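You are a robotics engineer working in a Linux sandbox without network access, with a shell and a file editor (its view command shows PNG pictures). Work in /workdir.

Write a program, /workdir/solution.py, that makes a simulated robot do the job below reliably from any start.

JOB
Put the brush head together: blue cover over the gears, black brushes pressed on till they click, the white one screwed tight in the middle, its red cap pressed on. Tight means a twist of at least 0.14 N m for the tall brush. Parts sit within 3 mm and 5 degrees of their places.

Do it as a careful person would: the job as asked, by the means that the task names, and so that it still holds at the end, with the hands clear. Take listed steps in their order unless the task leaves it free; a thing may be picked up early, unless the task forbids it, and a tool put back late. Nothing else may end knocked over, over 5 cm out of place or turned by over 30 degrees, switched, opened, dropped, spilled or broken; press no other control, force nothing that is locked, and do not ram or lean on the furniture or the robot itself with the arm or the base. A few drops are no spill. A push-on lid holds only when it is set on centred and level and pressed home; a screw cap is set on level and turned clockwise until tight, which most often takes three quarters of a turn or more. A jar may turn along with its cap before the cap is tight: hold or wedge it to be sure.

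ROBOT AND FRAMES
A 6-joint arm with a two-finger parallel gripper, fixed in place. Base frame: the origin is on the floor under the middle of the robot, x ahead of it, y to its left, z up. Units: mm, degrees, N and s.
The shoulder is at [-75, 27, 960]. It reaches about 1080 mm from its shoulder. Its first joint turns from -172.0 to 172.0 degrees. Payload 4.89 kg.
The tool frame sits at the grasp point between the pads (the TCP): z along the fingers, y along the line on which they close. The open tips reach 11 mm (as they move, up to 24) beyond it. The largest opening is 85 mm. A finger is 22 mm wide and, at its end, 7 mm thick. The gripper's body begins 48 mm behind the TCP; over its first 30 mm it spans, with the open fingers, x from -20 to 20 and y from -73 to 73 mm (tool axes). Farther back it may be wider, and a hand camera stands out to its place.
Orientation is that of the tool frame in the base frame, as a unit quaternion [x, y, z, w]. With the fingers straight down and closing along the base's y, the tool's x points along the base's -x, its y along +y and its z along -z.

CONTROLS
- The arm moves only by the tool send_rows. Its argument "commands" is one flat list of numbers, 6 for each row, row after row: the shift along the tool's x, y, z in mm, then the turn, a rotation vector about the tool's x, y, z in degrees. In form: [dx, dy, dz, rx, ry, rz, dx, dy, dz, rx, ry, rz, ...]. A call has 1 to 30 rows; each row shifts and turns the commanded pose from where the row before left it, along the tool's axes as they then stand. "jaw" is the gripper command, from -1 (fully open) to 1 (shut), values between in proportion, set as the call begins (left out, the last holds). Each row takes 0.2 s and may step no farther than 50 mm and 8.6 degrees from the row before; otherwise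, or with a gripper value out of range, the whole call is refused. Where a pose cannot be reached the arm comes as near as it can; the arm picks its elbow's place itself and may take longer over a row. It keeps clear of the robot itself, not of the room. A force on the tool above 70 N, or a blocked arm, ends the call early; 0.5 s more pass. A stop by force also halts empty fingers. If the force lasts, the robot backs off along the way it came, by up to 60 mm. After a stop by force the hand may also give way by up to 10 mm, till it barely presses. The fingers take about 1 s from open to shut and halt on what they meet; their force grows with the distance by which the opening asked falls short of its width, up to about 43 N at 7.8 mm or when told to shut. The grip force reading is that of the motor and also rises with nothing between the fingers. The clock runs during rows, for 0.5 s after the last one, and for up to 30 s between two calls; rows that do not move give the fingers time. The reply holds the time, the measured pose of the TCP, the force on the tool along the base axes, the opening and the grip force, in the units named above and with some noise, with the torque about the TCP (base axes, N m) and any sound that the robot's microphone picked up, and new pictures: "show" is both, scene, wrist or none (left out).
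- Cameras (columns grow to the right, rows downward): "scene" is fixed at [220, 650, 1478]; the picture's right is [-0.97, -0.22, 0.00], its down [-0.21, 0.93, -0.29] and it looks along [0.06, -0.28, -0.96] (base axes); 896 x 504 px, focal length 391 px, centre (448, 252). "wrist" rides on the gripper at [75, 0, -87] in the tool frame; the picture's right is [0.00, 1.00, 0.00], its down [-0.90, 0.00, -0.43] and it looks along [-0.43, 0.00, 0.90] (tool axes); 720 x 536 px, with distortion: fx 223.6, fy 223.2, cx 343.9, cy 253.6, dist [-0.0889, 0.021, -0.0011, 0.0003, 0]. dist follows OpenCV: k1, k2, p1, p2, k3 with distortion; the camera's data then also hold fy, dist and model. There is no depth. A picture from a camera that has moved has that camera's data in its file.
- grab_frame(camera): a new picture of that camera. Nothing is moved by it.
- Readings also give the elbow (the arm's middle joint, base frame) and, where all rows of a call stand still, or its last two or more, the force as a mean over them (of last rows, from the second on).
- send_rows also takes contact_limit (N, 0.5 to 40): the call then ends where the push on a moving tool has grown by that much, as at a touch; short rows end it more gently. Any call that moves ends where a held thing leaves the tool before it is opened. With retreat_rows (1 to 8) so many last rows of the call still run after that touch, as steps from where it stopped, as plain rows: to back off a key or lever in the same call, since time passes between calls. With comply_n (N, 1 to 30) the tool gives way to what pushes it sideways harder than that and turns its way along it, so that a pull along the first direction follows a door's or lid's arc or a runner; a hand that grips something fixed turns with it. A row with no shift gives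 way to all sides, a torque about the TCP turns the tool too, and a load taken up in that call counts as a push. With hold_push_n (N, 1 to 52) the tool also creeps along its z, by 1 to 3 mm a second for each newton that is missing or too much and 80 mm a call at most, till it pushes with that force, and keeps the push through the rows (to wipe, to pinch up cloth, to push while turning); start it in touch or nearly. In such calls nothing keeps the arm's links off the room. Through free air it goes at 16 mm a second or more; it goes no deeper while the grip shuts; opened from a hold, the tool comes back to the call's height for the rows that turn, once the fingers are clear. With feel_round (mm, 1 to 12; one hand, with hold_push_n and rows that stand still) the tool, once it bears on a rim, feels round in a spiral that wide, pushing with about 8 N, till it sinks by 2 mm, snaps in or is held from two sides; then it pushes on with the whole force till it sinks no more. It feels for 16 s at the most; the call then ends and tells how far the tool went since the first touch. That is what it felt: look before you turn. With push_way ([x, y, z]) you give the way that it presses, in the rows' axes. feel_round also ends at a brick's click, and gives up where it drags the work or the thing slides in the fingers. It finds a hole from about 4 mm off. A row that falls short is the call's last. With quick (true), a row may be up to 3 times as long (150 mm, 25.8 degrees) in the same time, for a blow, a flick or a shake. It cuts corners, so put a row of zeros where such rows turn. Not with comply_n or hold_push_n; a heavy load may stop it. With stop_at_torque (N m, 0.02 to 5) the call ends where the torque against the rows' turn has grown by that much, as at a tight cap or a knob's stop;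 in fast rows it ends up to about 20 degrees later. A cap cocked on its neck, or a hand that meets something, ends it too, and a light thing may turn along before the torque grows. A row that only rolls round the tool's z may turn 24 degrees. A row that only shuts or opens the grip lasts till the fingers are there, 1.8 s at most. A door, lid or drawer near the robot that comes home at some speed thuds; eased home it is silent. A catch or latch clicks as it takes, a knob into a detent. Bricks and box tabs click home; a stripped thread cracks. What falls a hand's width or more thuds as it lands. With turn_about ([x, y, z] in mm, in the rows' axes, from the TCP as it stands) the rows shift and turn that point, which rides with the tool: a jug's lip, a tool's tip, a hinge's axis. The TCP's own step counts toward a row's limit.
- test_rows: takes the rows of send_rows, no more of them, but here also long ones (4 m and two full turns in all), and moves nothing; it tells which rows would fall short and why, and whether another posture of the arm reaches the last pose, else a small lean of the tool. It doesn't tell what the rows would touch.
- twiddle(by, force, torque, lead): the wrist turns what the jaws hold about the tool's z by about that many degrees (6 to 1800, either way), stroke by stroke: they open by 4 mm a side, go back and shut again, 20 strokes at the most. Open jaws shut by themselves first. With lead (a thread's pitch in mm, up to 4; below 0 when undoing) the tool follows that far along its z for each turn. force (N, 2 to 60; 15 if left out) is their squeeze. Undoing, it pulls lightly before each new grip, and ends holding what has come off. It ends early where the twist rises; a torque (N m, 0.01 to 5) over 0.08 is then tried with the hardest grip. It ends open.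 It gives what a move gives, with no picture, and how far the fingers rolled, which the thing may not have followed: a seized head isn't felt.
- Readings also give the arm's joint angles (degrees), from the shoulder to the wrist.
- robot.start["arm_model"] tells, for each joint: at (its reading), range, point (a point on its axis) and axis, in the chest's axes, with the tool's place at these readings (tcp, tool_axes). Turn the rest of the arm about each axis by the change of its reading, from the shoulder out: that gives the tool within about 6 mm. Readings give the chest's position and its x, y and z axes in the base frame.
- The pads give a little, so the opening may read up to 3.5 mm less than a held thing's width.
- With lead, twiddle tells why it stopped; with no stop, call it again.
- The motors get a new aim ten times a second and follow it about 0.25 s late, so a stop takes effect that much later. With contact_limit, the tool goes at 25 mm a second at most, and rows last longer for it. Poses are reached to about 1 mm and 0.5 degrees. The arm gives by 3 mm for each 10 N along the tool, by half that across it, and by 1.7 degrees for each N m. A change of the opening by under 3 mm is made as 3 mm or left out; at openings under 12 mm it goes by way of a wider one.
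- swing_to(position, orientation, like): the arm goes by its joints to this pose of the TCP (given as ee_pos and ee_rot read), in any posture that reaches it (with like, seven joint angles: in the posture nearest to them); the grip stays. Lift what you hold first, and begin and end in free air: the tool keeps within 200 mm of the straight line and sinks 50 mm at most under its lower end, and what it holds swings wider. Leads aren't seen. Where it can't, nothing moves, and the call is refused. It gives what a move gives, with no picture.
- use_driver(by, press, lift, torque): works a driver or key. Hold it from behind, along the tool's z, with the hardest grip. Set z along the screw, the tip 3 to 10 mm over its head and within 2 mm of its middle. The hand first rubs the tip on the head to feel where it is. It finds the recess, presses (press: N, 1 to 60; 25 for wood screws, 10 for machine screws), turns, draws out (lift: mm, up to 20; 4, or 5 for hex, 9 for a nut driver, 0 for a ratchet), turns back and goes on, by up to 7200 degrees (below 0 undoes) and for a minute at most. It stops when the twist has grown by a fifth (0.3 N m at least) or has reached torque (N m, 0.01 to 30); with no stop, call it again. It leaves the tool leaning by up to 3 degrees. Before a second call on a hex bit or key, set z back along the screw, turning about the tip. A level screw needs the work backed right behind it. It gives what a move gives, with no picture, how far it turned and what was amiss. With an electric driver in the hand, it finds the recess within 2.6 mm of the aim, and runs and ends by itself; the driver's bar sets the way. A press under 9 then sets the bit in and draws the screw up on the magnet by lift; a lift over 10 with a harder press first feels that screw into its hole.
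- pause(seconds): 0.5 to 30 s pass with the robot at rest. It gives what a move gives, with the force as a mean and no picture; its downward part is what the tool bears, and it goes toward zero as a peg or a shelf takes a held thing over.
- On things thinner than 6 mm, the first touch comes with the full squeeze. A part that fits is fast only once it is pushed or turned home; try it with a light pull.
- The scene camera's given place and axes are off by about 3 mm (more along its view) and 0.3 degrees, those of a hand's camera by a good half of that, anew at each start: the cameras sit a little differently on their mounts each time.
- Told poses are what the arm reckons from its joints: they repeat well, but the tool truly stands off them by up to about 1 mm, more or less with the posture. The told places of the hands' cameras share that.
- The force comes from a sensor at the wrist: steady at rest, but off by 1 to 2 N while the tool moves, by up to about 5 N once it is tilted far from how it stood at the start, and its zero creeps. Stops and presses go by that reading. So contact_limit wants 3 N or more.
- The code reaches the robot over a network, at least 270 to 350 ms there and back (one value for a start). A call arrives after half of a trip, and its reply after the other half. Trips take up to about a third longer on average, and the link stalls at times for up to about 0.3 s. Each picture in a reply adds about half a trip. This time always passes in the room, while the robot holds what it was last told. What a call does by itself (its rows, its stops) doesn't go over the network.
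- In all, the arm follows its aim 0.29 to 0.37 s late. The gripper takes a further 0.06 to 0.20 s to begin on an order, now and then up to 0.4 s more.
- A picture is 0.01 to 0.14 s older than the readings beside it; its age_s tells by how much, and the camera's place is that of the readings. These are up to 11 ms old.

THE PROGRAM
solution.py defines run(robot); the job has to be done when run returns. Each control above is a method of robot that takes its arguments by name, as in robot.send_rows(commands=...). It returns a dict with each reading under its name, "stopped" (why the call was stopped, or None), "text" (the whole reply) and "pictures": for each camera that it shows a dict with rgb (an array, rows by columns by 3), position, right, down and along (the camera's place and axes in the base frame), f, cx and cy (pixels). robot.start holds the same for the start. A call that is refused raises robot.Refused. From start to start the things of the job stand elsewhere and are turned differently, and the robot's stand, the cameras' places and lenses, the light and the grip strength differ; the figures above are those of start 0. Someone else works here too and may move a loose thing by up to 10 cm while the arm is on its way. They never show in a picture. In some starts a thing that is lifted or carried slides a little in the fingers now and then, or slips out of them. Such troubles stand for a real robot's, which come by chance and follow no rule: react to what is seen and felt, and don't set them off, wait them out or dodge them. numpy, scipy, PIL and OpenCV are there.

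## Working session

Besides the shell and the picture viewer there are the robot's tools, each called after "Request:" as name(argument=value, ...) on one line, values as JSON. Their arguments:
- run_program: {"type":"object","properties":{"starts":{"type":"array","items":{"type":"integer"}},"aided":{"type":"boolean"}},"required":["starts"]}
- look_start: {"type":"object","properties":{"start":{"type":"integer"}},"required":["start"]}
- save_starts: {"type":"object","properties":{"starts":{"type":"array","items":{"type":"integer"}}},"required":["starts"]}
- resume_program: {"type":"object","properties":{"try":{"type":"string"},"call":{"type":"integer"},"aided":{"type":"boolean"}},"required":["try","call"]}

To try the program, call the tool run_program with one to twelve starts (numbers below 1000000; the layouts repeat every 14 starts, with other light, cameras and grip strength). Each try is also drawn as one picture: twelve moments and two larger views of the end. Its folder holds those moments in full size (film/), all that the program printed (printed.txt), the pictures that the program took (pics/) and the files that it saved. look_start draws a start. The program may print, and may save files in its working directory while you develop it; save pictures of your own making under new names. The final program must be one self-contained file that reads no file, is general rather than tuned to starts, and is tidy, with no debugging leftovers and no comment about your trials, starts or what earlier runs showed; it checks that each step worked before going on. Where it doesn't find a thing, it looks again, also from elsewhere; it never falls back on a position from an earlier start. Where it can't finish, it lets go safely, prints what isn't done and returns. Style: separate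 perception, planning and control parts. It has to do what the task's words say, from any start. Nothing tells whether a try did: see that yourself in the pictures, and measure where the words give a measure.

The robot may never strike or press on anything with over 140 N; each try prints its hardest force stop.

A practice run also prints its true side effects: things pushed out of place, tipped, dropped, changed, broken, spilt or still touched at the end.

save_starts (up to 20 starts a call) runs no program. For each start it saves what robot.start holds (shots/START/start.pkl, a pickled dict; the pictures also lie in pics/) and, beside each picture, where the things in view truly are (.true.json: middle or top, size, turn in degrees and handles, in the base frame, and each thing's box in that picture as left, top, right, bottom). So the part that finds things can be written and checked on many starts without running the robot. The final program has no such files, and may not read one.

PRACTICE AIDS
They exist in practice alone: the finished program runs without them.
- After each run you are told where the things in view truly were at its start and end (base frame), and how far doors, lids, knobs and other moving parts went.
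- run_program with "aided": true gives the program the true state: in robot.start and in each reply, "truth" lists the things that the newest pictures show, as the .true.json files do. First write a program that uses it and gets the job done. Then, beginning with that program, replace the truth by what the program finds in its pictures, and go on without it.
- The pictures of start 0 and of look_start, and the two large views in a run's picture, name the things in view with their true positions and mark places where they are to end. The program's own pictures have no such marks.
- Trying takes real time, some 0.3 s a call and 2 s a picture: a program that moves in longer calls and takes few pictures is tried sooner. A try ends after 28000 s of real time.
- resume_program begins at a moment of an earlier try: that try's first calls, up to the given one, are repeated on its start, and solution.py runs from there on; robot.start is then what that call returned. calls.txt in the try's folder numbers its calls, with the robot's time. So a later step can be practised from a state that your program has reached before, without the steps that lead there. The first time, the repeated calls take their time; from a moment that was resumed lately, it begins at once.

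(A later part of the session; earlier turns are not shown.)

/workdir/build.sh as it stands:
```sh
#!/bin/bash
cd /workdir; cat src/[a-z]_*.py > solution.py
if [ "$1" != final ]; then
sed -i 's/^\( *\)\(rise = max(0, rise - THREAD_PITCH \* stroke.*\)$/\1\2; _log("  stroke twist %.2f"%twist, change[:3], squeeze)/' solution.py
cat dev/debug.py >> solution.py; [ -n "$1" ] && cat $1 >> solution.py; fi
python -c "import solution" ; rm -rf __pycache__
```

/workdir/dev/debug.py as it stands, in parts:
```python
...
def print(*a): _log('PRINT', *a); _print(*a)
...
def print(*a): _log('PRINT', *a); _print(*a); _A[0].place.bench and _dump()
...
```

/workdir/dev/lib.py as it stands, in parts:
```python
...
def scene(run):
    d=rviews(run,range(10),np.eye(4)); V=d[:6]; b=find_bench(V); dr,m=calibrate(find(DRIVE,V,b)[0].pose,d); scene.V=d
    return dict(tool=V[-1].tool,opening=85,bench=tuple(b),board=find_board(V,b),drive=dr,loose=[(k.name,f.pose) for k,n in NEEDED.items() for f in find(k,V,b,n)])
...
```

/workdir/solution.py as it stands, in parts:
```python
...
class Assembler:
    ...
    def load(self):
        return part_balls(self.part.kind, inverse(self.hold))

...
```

Request:
run_program(starts=[212,213,214,215,216,217,218,219,220,221,222,223])

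```text
start 212: the program ran to its end; ended at 961 s after 444 calls; force stops 0; side effects: none; picture: runs/034_start212/film.png
truly, at the start (base frame, mm): brush drive middle [480.0, 660.0, 786.0], turned -90.0 degrees; gear cover middle [412.0, 919.0, 778.0], turned -90.0 degrees; short brush middle [542.0, 509.0, 785.0], turned -139.0 degrees; short brush middle [486.0, 341.0, 784.0], turned -16.0 degrees; short brush middle [340.0, 567.0, 777.0], turned 90.0 degrees; short brush middle [631.0, 344.0, 777.0], turned 42.0 degrees; tall brush middle [332.0, 488.0, 782.0], turned 108.0 degrees; bumper cap middle [445.0, 487.0, 770.0], turned -37.0 degrees; brush head brush board middle [470.0, 415.0, 762.0], turned -90.0 degrees
truly, at the end (base frame, mm): brush drive middle [480.0, 660.0, 786.0], turned -90.0 degrees; gear cover middle [479.0, 659.0, 795.0], turned -90.0 degrees; short brush middle [523.0, 703.0, 864.0], turned -161.0 degrees; short brush middle [523.0, 617.0, 864.0], turned -109.0 degrees; short brush middle [437.0, 617.0, 864.0], turned -101.0 degrees; short brush middle [437.0, 703.0, 864.0], turned 78.0 degrees; tall brush middle [480.0, 660.0, 888.0], turned 55.0 degrees; bumper cap middle [480.0, 660.0, 986.0], turned -8.0 degrees; brush head brush board middle [470.0, 415.0, 762.0], turned -90.0 degrees
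truly, parts that move: cutlery burnisher power switch turns from 0 (shut) to 90 (open) degrees: 90 at the start, 90 to 90 on the way, 90 at the end; cutlery burnisher lid turns from 0 (shut) to 83 (open) degrees: -0 at the start, -0 to -0 on the way, -0 at the end; table spoon drawer slides from 0 (shut) to 361 (open) mm: 0 at the start, 0 to 0 on the way, 0 at the end
The brush head is assembled.

start 213: the program ran to its end; ended at 1011 s after 457 calls; force stops 0; side effects: none; picture: runs/034_start213/film.png
truly, at the start (base frame, mm): brush drive middle [504.0, 673.0, 786.0], turned -85.0 degrees; gear cover middle [445.0, 948.0, 779.0], turned -49.0 degrees; short brush middle [394.0, 342.0, 785.0], turned -54.0 degrees; short brush middle [501.0, 316.0, 832.0], turned 123.0 degrees; short brush middle [341.0, 545.0, 777.0], turned 95.0 degrees; short brush middle [637.0, 240.0, 777.0], turned -51.0 degrees; tall brush middle [652.0, 482.0, 778.0], turned -20.0 degrees; bumper cap middle [473.0, 217.0, 762.0], turned 90.0 degrees; brush head brush board middle [476.0, 405.0, 762.0], turned -91.0 degrees
truly, at the end (base frame, mm): brush drive middle [504.0, 673.0, 786.0], turned -85.0 degrees; gear cover middle [505.0, 673.0, 795.0], turned -85.0 degrees; short brush middle [551.0, 634.0, 864.0], turned -179.0 degrees; short brush middle [458.0, 713.0, 864.0], turned 112.0 degrees; short brush middle [544.0, 720.0, 864.0], turned -176.0 degrees; short brush middle [465.0, 627.0, 864.0], turned -7.0 degrees; tall brush middle [504.0, 673.0, 888.0], turned 0.0 degrees; bumper cap middle [504.0, 673.0, 986.0], turned 166.0 degrees; brush head brush board middle [476.0, 405.0, 762.0], turned -91.0 degrees
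truly, parts that move: cutlery burnisher power switch turns from 0 (shut) to 90 (open) degrees: 90 at the start, 90 to 90 on the way, 90 at the end; cutlery burnisher lid turns from 0 (shut) to 83 (open) degrees: -0 at the start, -0 to -0 on the way, -0 at the end; table spoon drawer slides from 0 (shut) to 361 (open) mm: 0 at the start, 0 to 0 on the way, 0 at the end
The brush head is assembled.

start 214: the program ran to its end; ended at 984 s after 435 calls; force stops 0; side effects: none; picture: runs/034_start214/film.png
truly, at the start (base frame, mm): brush drive middle [574.0, 592.0, 786.0], turned 86.0 degrees; gear cover middle [512.0, 840.0, 776.0], turned -85.0 degrees; short brush middle [529.0, 418.0, 785.0], turned 51.0 degrees; short brush middle [431.0, 308.0, 777.0], turned 85.0 degrees; short brush middle [537.0, 341.0, 832.0], turned 84.0 degrees; short brush middle [772.0, 259.0, 776.0], turned -176.0 degrees; tall brush middle [550.0, 261.0, 786.0], turned 146.0 degrees; bumper cap middle [449.0, 544.0, 762.0], turned 164.0 degrees; brush head brush board middle [570.0, 365.0, 762.0], turned -90.0 degrees
truly, at the end (base frame, mm): brush drive middle [574.0, 592.0, 786.0], turned 86.0 degrees; gear cover middle [573.0, 591.0, 795.0], turned -94.0 degrees; short brush middle [614.0, 546.0, 864.0], turned -173.0 degrees; short brush middle [620.0, 632.0, 864.0], turned -154.0 degrees; short brush middle [534.0, 638.0, 864.0], turned 80.0 degrees; short brush middle [528.0, 552.0, 864.0], turned 145.0 degrees; tall brush middle [574.0, 592.0, 888.0], turned -154.0 degrees; bumper cap middle [574.0, 592.0, 986.0], turned 174.0 degrees; brush head brush board middle [570.0, 365.0, 762.0], turned -90.0 degrees
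truly, parts that move: cutlery burnisher lid turns from 0 (shut) to 83 (open) degrees: -0 at the start, -0 to -0 on the way, -0 at the end
black brush: it is not where it was
The brush head is assembled.

start 215: the program ran to its end; ended at 1207 s after 534 calls; force stops 0; side effects: none; picture: runs/034_start215/film.png
truly, at the start (base frame, mm): brush drive middle [543.0, 613.0, 786.0], turned 18.0 degrees; gear cover middle [415.0, 847.0, 774.0], turned -175.0 degrees; short brush middle [598.0, 396.0, 777.0], turned 164.0 degrees; short brush middle [334.0, 559.0, 777.0], turned 165.0 degrees; short brush middle [347.0, 375.0, 777.0], turned -59.0 degrees; short brush middle [600.0, 276.0, 780.0], turned 54.0 degrees; tall brush middle [482.0, 368.0, 786.0], turned -26.0 degrees; bumper cap middle [378.0, 275.0, 768.0], turned -174.0 degrees; brush head brush board middle [470.0, 365.0, 762.0], turned -90.0 degrees
truly, at the end (base frame, mm): brush drive middle [543.0, 613.0, 786.0], turned 18.0 degrees; gear cover middle [543.0, 614.0, 795.0], turned -162.0 degrees; short brush middle [515.0, 559.0, 864.0], turned 143.0 degrees; short brush middle [597.0, 586.0, 864.0], turned -132.0 degrees; short brush middle [570.0, 667.0, 864.0], turned -104.0 degrees; short brush middle [488.0, 640.0, 864.0], turned -4.0 degrees; tall brush middle [543.0, 613.0, 888.0], turned 136.0 degrees; bumper cap middle [543.0, 613.0, 986.0], turned 155.0 degrees; brush head brush board middle [470.0, 365.0, 762.0], turned -90.0 degrees
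truly, parts that move: cutlery burnisher power switch turns from 0 (shut) to 90 (open) degrees: 90 at the start, 90 to 90 on the way, 90 at the end; cutlery burnisher lid turns from 0 (shut) to 83 (open) degrees: -0 at the start, -0 to -0 on the way, -0 at the end
blue cover: it slipped out of the fingers
black brush: it is not where it was
black brush: it slipped out of the fingers
The brush head is assembled.

start 216: the program ran to its end; ended at 1016 s after 458 calls; force stops 0; side effects: none; picture: runs/034_start216/film.png
truly, at the start (base frame, mm): brush drive middle [520.0, 672.0, 786.0], turned 8.0 degrees; gear cover middle [431.0, 943.0, 779.0], turned -134.0 degrees; short brush middle [374.0, 417.0, 785.0], turned -34.0 degrees; short brush middle [596.0, 462.0, 777.0], turned -71.0 degrees; short brush middle [386.0, 591.0, 776.0], turned 70.0 degrees; short brush middle [555.0, 241.0, 777.0], turned 22.0 degrees; tall brush middle [477.0, 453.0, 856.0], turned 158.0 degrees; bumper cap middle [334.0, 666.0, 762.0], turned 19.0 degrees; brush head brush board middle [454.0, 423.0, 762.0], turned -90.0 degrees
truly, at the end (base frame, mm): brush drive middle [520.0, 671.0, 786.0], turned 8.0 degrees; gear cover middle [520.0, 672.0, 795.0], turned -83.0 degrees; short brush middle [557.0, 720.0, 864.0], turned -158.0 degrees; short brush middle [471.0, 708.0, 864.0], turned -161.0 degrees; short brush middle [483.0, 623.0, 864.0], turned 43.0 degrees; short brush middle [568.0, 634.0, 864.0], turned -131.0 degrees; tall brush middle [520.0, 671.0, 888.0], turned -149.0 degrees; bumper cap middle [520.0, 671.0, 986.0], turned 1.0 degrees; brush head brush board middle [454.0, 423.0, 762.0], turned -90.0 degrees
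truly, parts that move: cutlery burnisher power switch turns from 0 (shut) to 90 (open) degrees: 90 at the start, 90 to 90 on the way, 90 at the end; cutlery burnisher lid turns from 0 (shut) to 83 (open) degrees: -0 at the start, -0 to -0 on the way, -0 at the end
black brush: it is not where it was
The brush head is assembled.

start 217: the program ran to its end; ended at 1002 s after 454 calls; force stops 0; side effects: none; picture: runs/034_start217/film.png
truly, at the start (base frame, mm): brush drive middle [498.0, 607.0, 786.0], turned -80.0 degrees; gear cover middle [425.0, 867.0, 778.0], turned -4.0 degrees; short brush middle [477.0, 361.0, 784.0], turned -150.0 degrees; short brush middle [390.0, 210.0, 780.0], turned 26.0 degrees; short brush middle [611.0, 287.0, 777.0], turned 166.0 degrees; short brush middle [315.0, 285.0, 777.0], turned -152.0 degrees; tall brush middle [604.0, 448.0, 782.0], turned 66.0 degrees; bumper cap middle [558.0, 199.0, 762.0], turned -108.0 degrees; cutlery burnisher power switch middle [830.0, 9.0, 935.0], turned to 90.0 degrees (shut 0.0, open 90.0); brush head brush board middle [470.0, 365.0, 762.0], turned -90.0 degrees
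truly, at the end (base frame, mm): brush drive middle [498.0, 607.0, 786.0], turned -80.0 degrees; gear cover middle [498.0, 606.0, 795.0], turned 10.0 degrees; short brush middle [533.0, 656.0, 864.0], turned -143.0 degrees; short brush middle [548.0, 572.0, 864.0], turned 11.0 degrees; short brush middle [464.0, 557.0, 864.0], turned -159.0 degrees; short brush middle [449.0, 641.0, 864.0], turned -75.0 degrees; tall brush middle [498.0, 607.0, 888.0], turned 3.0 degrees; bumper cap middle [498.0, 607.0, 986.0], turned -49.0 degrees; brush head brush board middle [470.0, 365.0, 762.0], turned -90.0 degrees
truly, parts that move: cutlery burnisher power switch turns from 0 (shut) to 90 (open) degrees: 90 at the start, 90 to 90 on the way, 90 at the end; cutlery burnisher lid turns from 0 (shut) to 83 (open) degrees: -0 at the start, -0 to -0 on the way, -0 at the end
The brush head is assembled.

start 218: the program ran to its end; ended at 933 s after 441 calls; force stops 0; side effects: none; picture: runs/034_start218/film.png
truly, at the start (base frame, mm): brush drive middle [630.0, 610.0, 786.0], turned -90.0 degrees; short brush middle [495.0, 513.0, 777.0], turned -82.0 degrees; short brush middle [746.0, 450.0, 777.0], turned -50.0 degrees; short brush middle [538.0, 390.0, 785.0], turned 115.0 degrees; short brush middle [507.0, 313.0, 781.0], turned 178.0 degrees; tall brush middle [694.0, 365.0, 786.0], turned -178.0 degrees; bumper cap middle [608.0, 168.0, 762.0], turned 87.0 degrees
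truly, at the end (base frame, mm): brush drive middle [630.0, 610.0, 786.0], turned -90.0 degrees; gear cover middle [631.0, 610.0, 795.0], turned 90.0 degrees; short brush middle [673.0, 653.0, 864.0], turned -179.0 degrees; short brush middle [587.0, 567.0, 864.0], turned 180.0 degrees; short brush middle [673.0, 567.0, 864.0], turned 138.0 degrees; short brush middle [587.0, 653.0, 864.0], turned -139.0 degrees; tall brush middle [630.0, 610.0, 888.0], turned -179.0 degrees; bumper cap middle [630.0, 610.0, 986.0], turned 148.0 degrees
truly, parts that move: cutlery burnisher lid turns from 0 (shut) to 83 (open) degrees: -0 at the start, -0 to -0 on the way, -0 at the end
The brush head is assembled.

start 219: the program ran to its end; ended at 1029 s after 448 calls; force stops 0; side effects: none; picture: runs/034_start219/film.png
truly, at the start (base frame, mm): brush drive middle [442.0, 676.0, 786.0], turned -88.0 degrees; gear cover middle [364.0, 972.0, 776.0], turned 176.0 degrees; short brush middle [555.0, 214.0, 777.0], turned 96.0 degrees; short brush middle [595.0, 493.0, 777.0], turned -138.0 degrees; short brush middle [485.0, 480.0, 832.0], turned -99.0 degrees; short brush middle [466.0, 171.0, 777.0], turned -122.0 degrees; tall brush middle [357.0, 391.0, 786.0], turned 64.0 degrees; bumper cap middle [322.0, 320.0, 768.0], turned -130.0 degrees; brush head brush board middle [429.0, 403.0, 762.0], turned -99.0 degrees
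truly, at the end (base frame, mm): brush drive middle [442.0, 676.0, 786.0], turned -88.0 degrees; gear cover middle [442.0, 677.0, 795.0], turned 92.0 degrees; short brush middle [400.0, 632.0, 864.0], turned -13.0 degrees; short brush middle [486.0, 635.0, 864.0], turned -164.0 degrees; short brush middle [397.0, 718.0, 864.0], turned -67.0 degrees; short brush middle [483.0, 721.0, 864.0], turned -123.0 degrees; tall brush middle [442.0, 676.0, 888.0], turned -174.0 degrees; bumper cap middle [442.0, 676.0, 986.0], turned -178.0 degrees; brush head brush board middle [429.0, 403.0, 762.0], turned -99.0 degrees
truly, parts that move: cutlery burnisher power switch turns from 0 (shut) to 90 (open) degrees: 90 at the start, 90 to 90 on the way, 90 at the end; cutlery burnisher lid turns from 0 (shut) to 83 (open) degrees: -0 at the start, -0 to -0 on the way, -0 at the end
The brush head is assembled.

start 220: the program ran to its end; ended at 641 s after 333 calls; force stops 0; side effects: bh short0 on the floor; picture: runs/034_start220/film.png
truly, at the start (base frame, mm): brush drive middle [580.0, 660.0, 786.0], turned -90.0 degrees; gear cover middle [528.0, 849.0, 776.0], turned 98.0 degrees; short brush middle [458.0, 541.0, 778.0], turned 112.0 degrees; short brush middle [430.0, 394.0, 777.0], turned 27.0 degrees; short brush middle [407.0, 625.0, 777.0], turned -118.0 degrees; short brush middle [698.0, 311.0, 776.0], turned 48.0 degrees; tall brush middle [741.0, 486.0, 778.0], turned -146.0 degrees; bumper cap middle [488.0, 238.0, 762.0], turned -136.0 degrees; brush head brush board middle [570.0, 415.0, 762.0], turned -90.0 degrees
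truly, at the end (base frame, mm): brush drive middle [580.0, 660.0, 786.0], turned -90.0 degrees; gear cover middle [580.0, 660.0, 795.0], turned 90.0 degrees; short brush middle [-153.0, 836.0, 27.0], turned 87.0 degrees; short brush middle [623.0, 703.0, 864.0], turned -91.0 degrees; short brush middle [537.0, 703.0, 864.0], turned -177.0 degrees; short brush middle [623.0, 617.0, 864.0], turned -178.0 degrees; tall brush middle [741.0, 486.0, 778.0], turned -146.0 degrees; bumper cap middle [488.0, 238.0, 762.0], turned -136.0 degrees; brush head brush board middle [570.0, 415.0, 762.0], turned -90.0 degrees
truly, parts that move: cutlery burnisher lid turns from 0 (shut) to 83 (open) degrees: -0 at the start, -0 to -0 on the way, -0 at the end; cutlery burnisher power switch turns from 0 (shut) to 90 (open) degrees: 90 at the start, 90 to 90 on the way, 90 at the end
black brush: it slipped out of the fingers
black brush: none is in sight and within reach; giving up
Not done: black brush is not mounted; white brush is not mounted; red cap is not mounted

start 221: the program ran to its end; ended at 959 s after 458 calls; force stops 0; side effects: none; picture: runs/034_start221/film.png
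truly, at the start (base frame, mm): brush drive middle [580.0, 610.0, 786.0], turned -90.0 degrees; gear cover middle [596.0, 904.0, 776.0], turned -84.0 degrees; short brush middle [556.0, 435.0, 785.0], turned -60.0 degrees; short brush middle [536.0, 251.0, 785.0], turned 102.0 degrees; short brush middle [710.0, 504.0, 777.0], turned -6.0 degrees; short brush middle [644.0, 248.0, 784.0], turned 148.0 degrees; tall brush middle [437.0, 484.0, 778.0], turned 62.0 degrees; bumper cap middle [463.0, 373.0, 762.0], turned -6.0 degrees; brush head brush board middle [570.0, 365.0, 762.0], turned -90.0 degrees
truly, at the end (base frame, mm): brush drive middle [580.0, 610.0, 786.0], turned -90.0 degrees; gear cover middle [580.0, 611.0, 795.0], turned -90.0 degrees; short brush middle [623.0, 567.0, 864.0], turned -120.0 degrees; short brush middle [537.0, 653.0, 864.0], turned 150.0 degrees; short brush middle [537.0, 567.0, 864.0], turned -143.0 degrees; short brush middle [623.0, 653.0, 864.0], turned 167.0 degrees; tall brush middle [580.0, 610.0, 888.0], turned -180.0 degrees; bumper cap middle [580.0, 610.0, 986.0], turned 46.0 degrees; brush head brush board middle [570.0, 365.0, 762.0], turned -90.0 degrees
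truly, parts that move: cutlery burnisher power switch turns from 0 (shut) to 90 (open) degrees: 90 at the start, 90 to 90 on the way, 90 at the end; cutlery burnisher lid turns from 0 (shut) to 83 (open) degrees: -0 at the start, -0 to -0 on the way, -0 at the end; table spoon drawer slides from 0 (shut) to 361 (open) mm: 0 at the start, 0 to 0 on the way, 0 at the end
The brush head is assembled.

start 222: the program ran to its end; ended at 907 s after 409 calls; force stops 0; side effects: none; picture: runs/034_start222/film.png
truly, at the start (base frame, mm): brush drive middle [601.0, 664.0, 786.0], turned -92.0 degrees; gear cover middle [591.0, 886.0, 778.0], turned -127.0 degrees; short brush middle [505.0, 231.0, 777.0], turned -151.0 degrees; short brush middle [452.0, 568.0, 776.0], turned 92.0 degrees; short brush middle [442.0, 670.0, 777.0], turned 61.0 degrees; short brush middle [460.0, 416.0, 780.0], turned 98.0 degrees; tall brush middle [701.0, 340.0, 778.0], turned 81.0 degrees; bumper cap middle [436.0, 339.0, 762.0], turned -42.0 degrees; brush head brush board middle [570.0, 415.0, 762.0], turned -90.0 degrees
truly, at the end (base frame, mm): brush drive middle [601.0, 664.0, 786.0], turned -91.0 degrees; gear cover middle [601.0, 663.0, 795.0], turned -92.0 degrees; short brush middle [559.0, 708.0, 864.0], turned -180.0 degrees; short brush middle [643.0, 620.0, 864.0], turned -5.0 degrees; short brush middle [557.0, 622.0, 864.0], turned 167.0 degrees; short brush middle [645.0, 706.0, 864.0], turned -173.0 degrees; tall brush middle [601.0, 664.0, 888.0], turned -165.0 degrees; bumper cap middle [601.0, 664.0, 986.0], turned 31.0 degrees; brush head brush board middle [570.0, 415.0, 762.0], turned -90.0 degrees
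truly, parts that move: cutlery burnisher lid turns from 0 (shut) to 83 (open) degrees: -0 at the start, -0 to -0 on the way, -0 at the end
The brush head is assembled.

start 223: the program ran to its end; ended at 1168 s after 518 calls; force stops 0; side effects: none; picture: runs/034_start223/film.png
truly, at the start (base frame, mm): brush drive middle [644.0, 703.0, 786.0], turned -95.0 degrees; gear cover middle [464.0, 918.0, 777.0], turned 175.0 degrees; short brush middle [652.0, 247.0, 777.0], turned -177.0 degrees; short brush middle [728.0, 435.0, 776.0], turned -113.0 degrees; short brush middle [493.0, 717.0, 777.0], turned 81.0 degrees; short brush middle [521.0, 283.0, 777.0], turned 92.0 degrees; tall brush middle [436.0, 482.0, 778.0], turned -32.0 degrees; bumper cap middle [725.0, 536.0, 762.0], turned 12.0 degrees; brush head brush board middle [570.0, 465.0, 762.0], turned -90.0 degrees
truly, at the end (base frame, mm): brush drive middle [644.0, 703.0, 786.0], turned -96.0 degrees; gear cover middle [645.0, 702.0, 795.0], turned 174.0 degrees; short brush middle [683.0, 656.0, 864.0], turned -102.0 degrees; short brush middle [597.0, 664.0, 864.0], turned -39.0 degrees; short brush middle [606.0, 750.0, 864.0], turned 179.0 degrees; short brush middle [691.0, 741.0, 864.0], turned -152.0 degrees; tall brush middle [644.0, 703.0, 888.0], turned -173.0 degrees; bumper cap middle [644.0, 703.0, 986.0], turned 4.0 degrees; brush head brush board middle [570.0, 465.0, 762.0], turned -90.0 degrees
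truly, parts that move: cutlery burnisher power switch turns from 0 (shut) to 90 (open) degrees: 90 at the start, 90 to 90 on the way, 90 at the end; cutlery burnisher lid turns from 0 (shut) to 83 (open) degrees: -0 at the start, -0 to -0 on the way, -0 at the end; table spoon drawer slides from 0 (shut) to 361 (open) mm: 0 at the start, 0 to 0 on the way, 0 at the end
blue cover: it slipped out of the fingers
The brush head is assembled.
```

View /workdir/runs/034_start220/film.png

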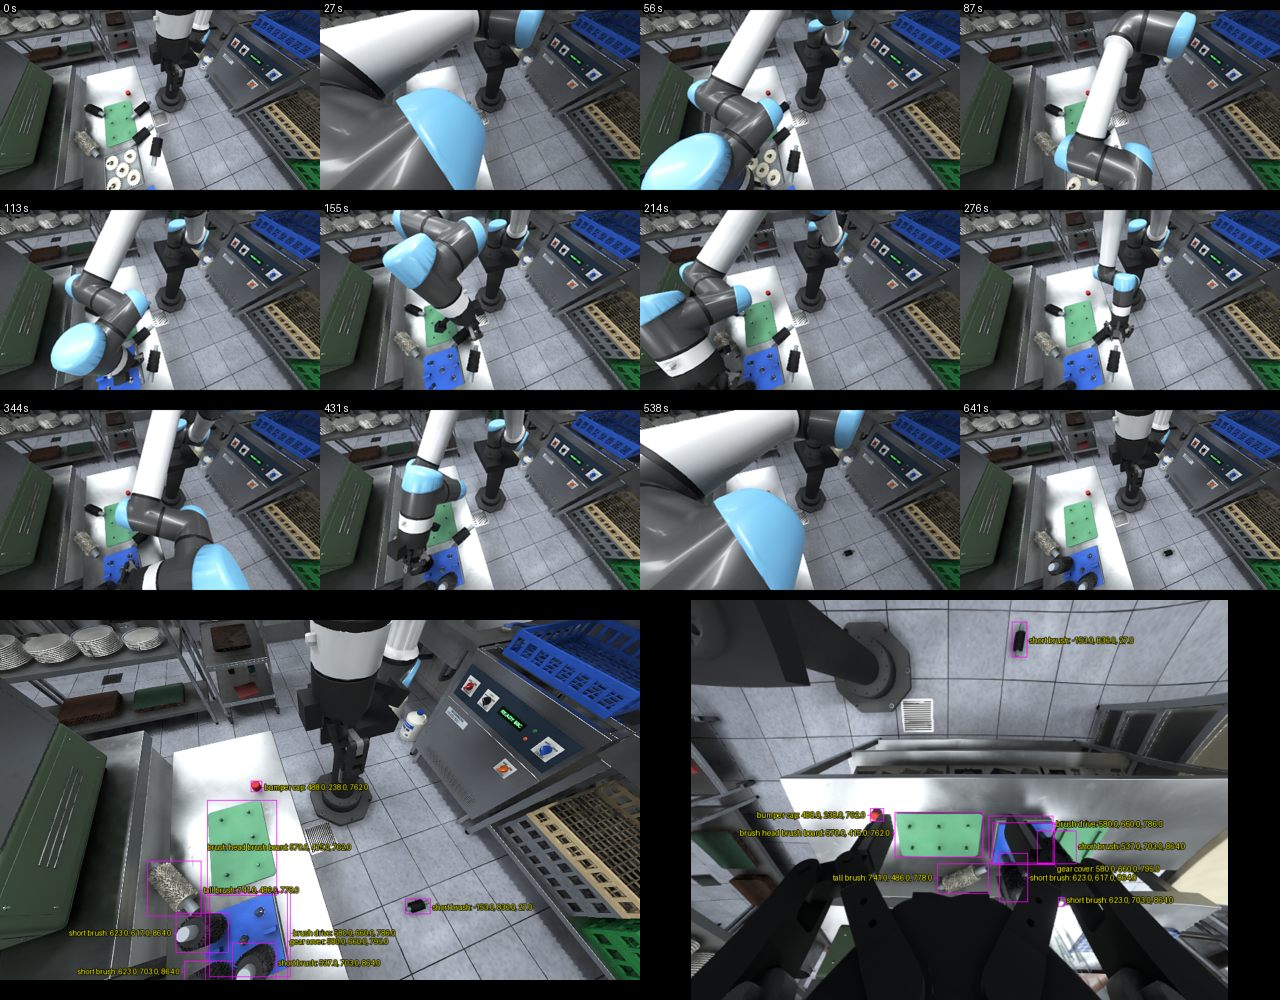

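```bash
cd /workdir && md5sum solution.py && python - <<'E'
import json,glob
for f in sorted(glob.glob('/workdir/runs/034_start220/pics/*wrist.json'))[14:]:
    d=json.load(open(f)); print(f.split('/')[-1][:3],[round(v) for v in d['position']],end=' | ')
E
echo; awk '$1>200 && $1<275 {printf "%s:%s%s ", $1,$2,substr($4,1,1)}' runs/034_start220/calls.txt
```

```text
3a4c3184f9d501b8f8b3918a302aa335  solution.py
060 [471, 747, 915] | 067 [520, 563, 961] | 072 [520, 565, 936] | 082 [509, 591, 1038] | 085 [448, 792, 1022] | 089 [406, 728, 1026] | 092 [478, 554, 1025] | 097 [344, 352, 954] | 104 [374, 366, 960] | 110 [621, 573, 989] | 113 [622, 576, 995] | 117 [621, 577, 972] | 147 [438, 576, 1025] | 150 [251, 679, 1012] | 156 [389, 589, 953] | 163 [406, 621, 960] | 169 [406, 703, 993] | 173 [409, 703, 974] | 200 [626, 384, 1026] | 203 [697, 212, 1024] | 208 [635, 203, 898] | 214 [654, 241, 912] | 220 [564, 518, 938] | 224 [564, 518, 917] | 254 [457, 441, 1027] | 258 [386, 615, 1029] | 262 [374, 505, 932] | 269 [377, 507, 927] | 277 [411, 421, 1032] | 280 [584, 350, 1032] | 283 [512, 606, 1018] | 288 [500, 51, 1110] | 291 [560, 210, 1110] | 294 [480, 340, 1110] | 297 [560, 470, 1110] | 300 [468, 590, 1110] | 303 [510, 721, 1110] | 307 [550, 631, 1079] | 310 [449, 531, 1019] | 313 [579, 475, 1018] | 317 [501, 52, 1112] | 320 [559, 211, 1109] | 323 [480, 340, 1109] | 326 [560, 470, 1110] | 329 [471, 590, 1110] | 333 [510, 720, 1109] | 337 [583, 51, 1112] | 340 [640, 210, 1110] | 343 [560, 340, 1110] | 346 [640, 470, 1110] | 349 [550, 591, 1110] | 352 [566, 696, 1118] | 357 [419, 51, 1108] | 360 [480, 210, 1110] | 363 [400, 340, 1110] | 366 [481, 471, 1110] | 369 [390, 591, 1109] | 372 [429, 720, 1110] | 
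201:422.1s 202:423.9s 203:425.6s 204:427.4s 205:429.1s 206:430.9s 207:432.4s 208:434.8s 209:436.3s 210:438.1s 211:439.7s 212:441.4s 213:442.9s 214:444.9s 215:447.2t 216:450.4s 217:450.7g 218:451.2t 219:453.8s 220:454.1g 221:465.8s 222:466.1t 223:468.3s 224:468.6g 225:470.4s 226:473.7s 227:475.7s 228:478.9s 229:480.4s 230:480.7g 231:482.7t 232:485.6s 233:487.1s 234:489.3s 235:491.2s 236:491.6t 237:493.7s 238:494.1g 239:494.6t 240:497.2s 241:497.5g 242:498.1t 243:502.8s 244:503.1g 245:510.0s 246:510.3t 247:514.5s 248:514.8g 249:515.4t 250:517.7s 251:518.0g 252:518.5t 253:520.7s 254:521.0g 255:521.5t 256:523.9s 257:524.2g 258:524.7t 259:527.1s 260:527.4g 261:528.0t 262:530.3s 263:530.6g 264:537.5t 265:539.6s 266:540.0g 267:540.5t 268:542.6s 269:542.9g 270:543.5t 271:545.8s 272:546.1g 273:548.0s 274:548.4t 
```

```bash
cd /workdir && cat > solution.py <<'E'
def run(robot):
    print(robot.start["text"])
    robot.grab_frame(camera="scene")
    robot.grab_frame(camera="wrist")
E
```

```text
(no output)
```

Request:
resume_program(try="034_start220", call=232)

```text
start 220: the program ran to its end; ended at 487 s after 2 calls; force stops 0; side effects: bh short0 on the floor; picture: runs/035_start220/film.png
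truly, at the start (base frame, mm): brush drive middle [580.0, 660.0, 786.0], turned -90.0 degrees; gear cover middle [528.0, 849.0, 776.0], turned 98.0 degrees; short brush middle [458.0, 541.0, 778.0], turned 112.0 degrees; short brush middle [430.0, 394.0, 777.0], turned 27.0 degrees; short brush middle [407.0, 625.0, 777.0], turned -118.0 degrees; short brush middle [698.0, 311.0, 776.0], turned 48.0 degrees; tall brush middle [741.0, 486.0, 778.0], turned -146.0 degrees; bumper cap middle [488.0, 238.0, 762.0], turned -136.0 degrees; brush head brush board middle [570.0, 415.0, 762.0], turned -90.0 degrees
truly, at the end (base frame, mm): brush drive middle [580.0, 660.0, 786.0], turned -90.0 degrees; gear cover middle [580.0, 660.0, 795.0], turned 90.0 degrees; short brush middle [-161.0, 688.0, 31.0], turned 89.0 degrees; short brush middle [623.0, 703.0, 864.0], turned -91.0 degrees; short brush middle [537.0, 703.0, 864.0], turned -177.0 degrees; short brush middle [623.0, 617.0, 864.0], turned -178.0 degrees; tall brush middle [741.0, 486.0, 778.0], turned -146.0 degrees; bumper cap middle [488.0, 238.0, 762.0], turned -136.0 degrees; brush head brush board middle [570.0, 415.0, 762.0], turned -90.0 degrees
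clock: 485.6
ee_pos: [512.0, 420.3, 847.0]
ee_rot: [-0.658, 0.752, -0.011, 0.024]
force: [0.0, 0.2, -1.1]
wrist_torque: [-0.02, 0.01, 0.0]
opening: 31.4
grip_force: 0.0
joint angles: [30.7, 27.0, 0.0, 103.5, 133.5, 90.8, -51.7]
elbow: [223.0, 105.0, 1338.9]
joints allow a turn about the tool's z of: [220.0, -120.0]
chest position: [0.2, 0.1, 960.1]
chest axes: [[1.0, 0.0, 0.0], [0.0, 1.0, 0.0], [0.0, 0.0, 1.0]]
heard: thud
stopped in row 10: the held thing left the tool; the commanded pose is now the measured one
```

```bash
cd /workdir && ./build.sh final && md5sum solution.py && python - <<'E'
import cv2,glob,numpy as np
a=sorted(glob.glob('runs/035_start220/pics/*wrist.png'))[-1]; b=sorted(glob.glob('runs/035_start220/pics/*scene.png'))[-1]
A=cv2.imread(a);B=cv2.imread(b)
B=cv2.resize(B[150:504,150:573],(640,536))
C=cv2.imread('runs/034_start220/pics/269_wrist.png')
cv2.imwrite('dev/slip220.png',cv2.resize(np.hstack([C,A,B]),None,fx=.75,fy=.75))
E
```

```text
3a4c3184f9d501b8f8b3918a302aa335  solution.py
```

View /workdir/dev/slip220.png

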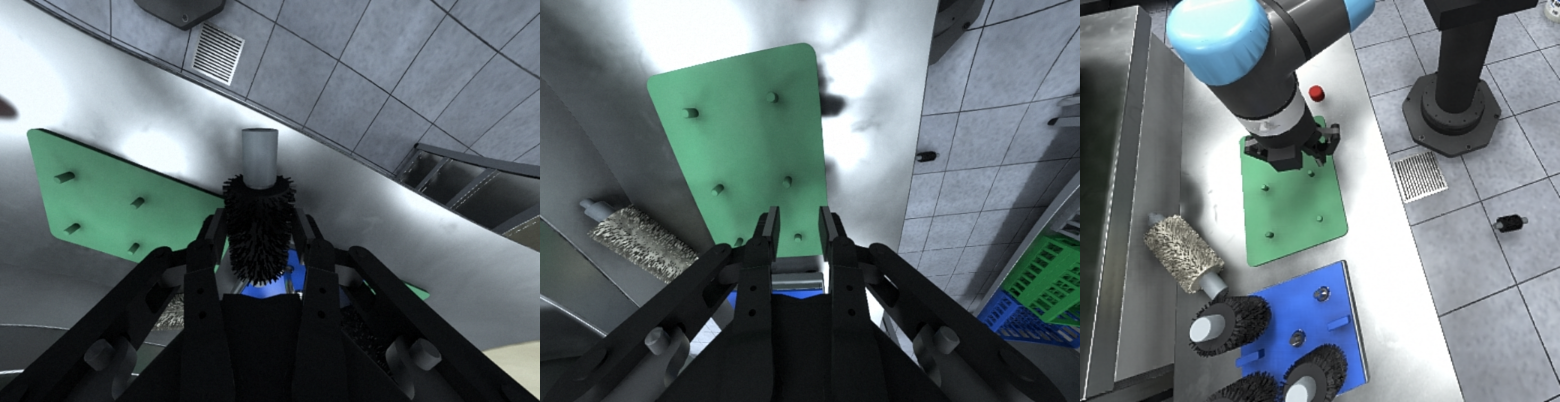

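```bash
cd /workdir && cmp solution.py runs/034_start223/solution.py && echo "same as tested" && grep -c -E "pickle|open\(|truth|_log" solution.py; tail -qn1 runs/034_start*/printed.txt | sort | uniq -c
```

```text
same as tested
0
      1 Not done: black brush is not mounted; white brush is not mounted; red cap is not mounted
     11 The brush head is assembled.
```

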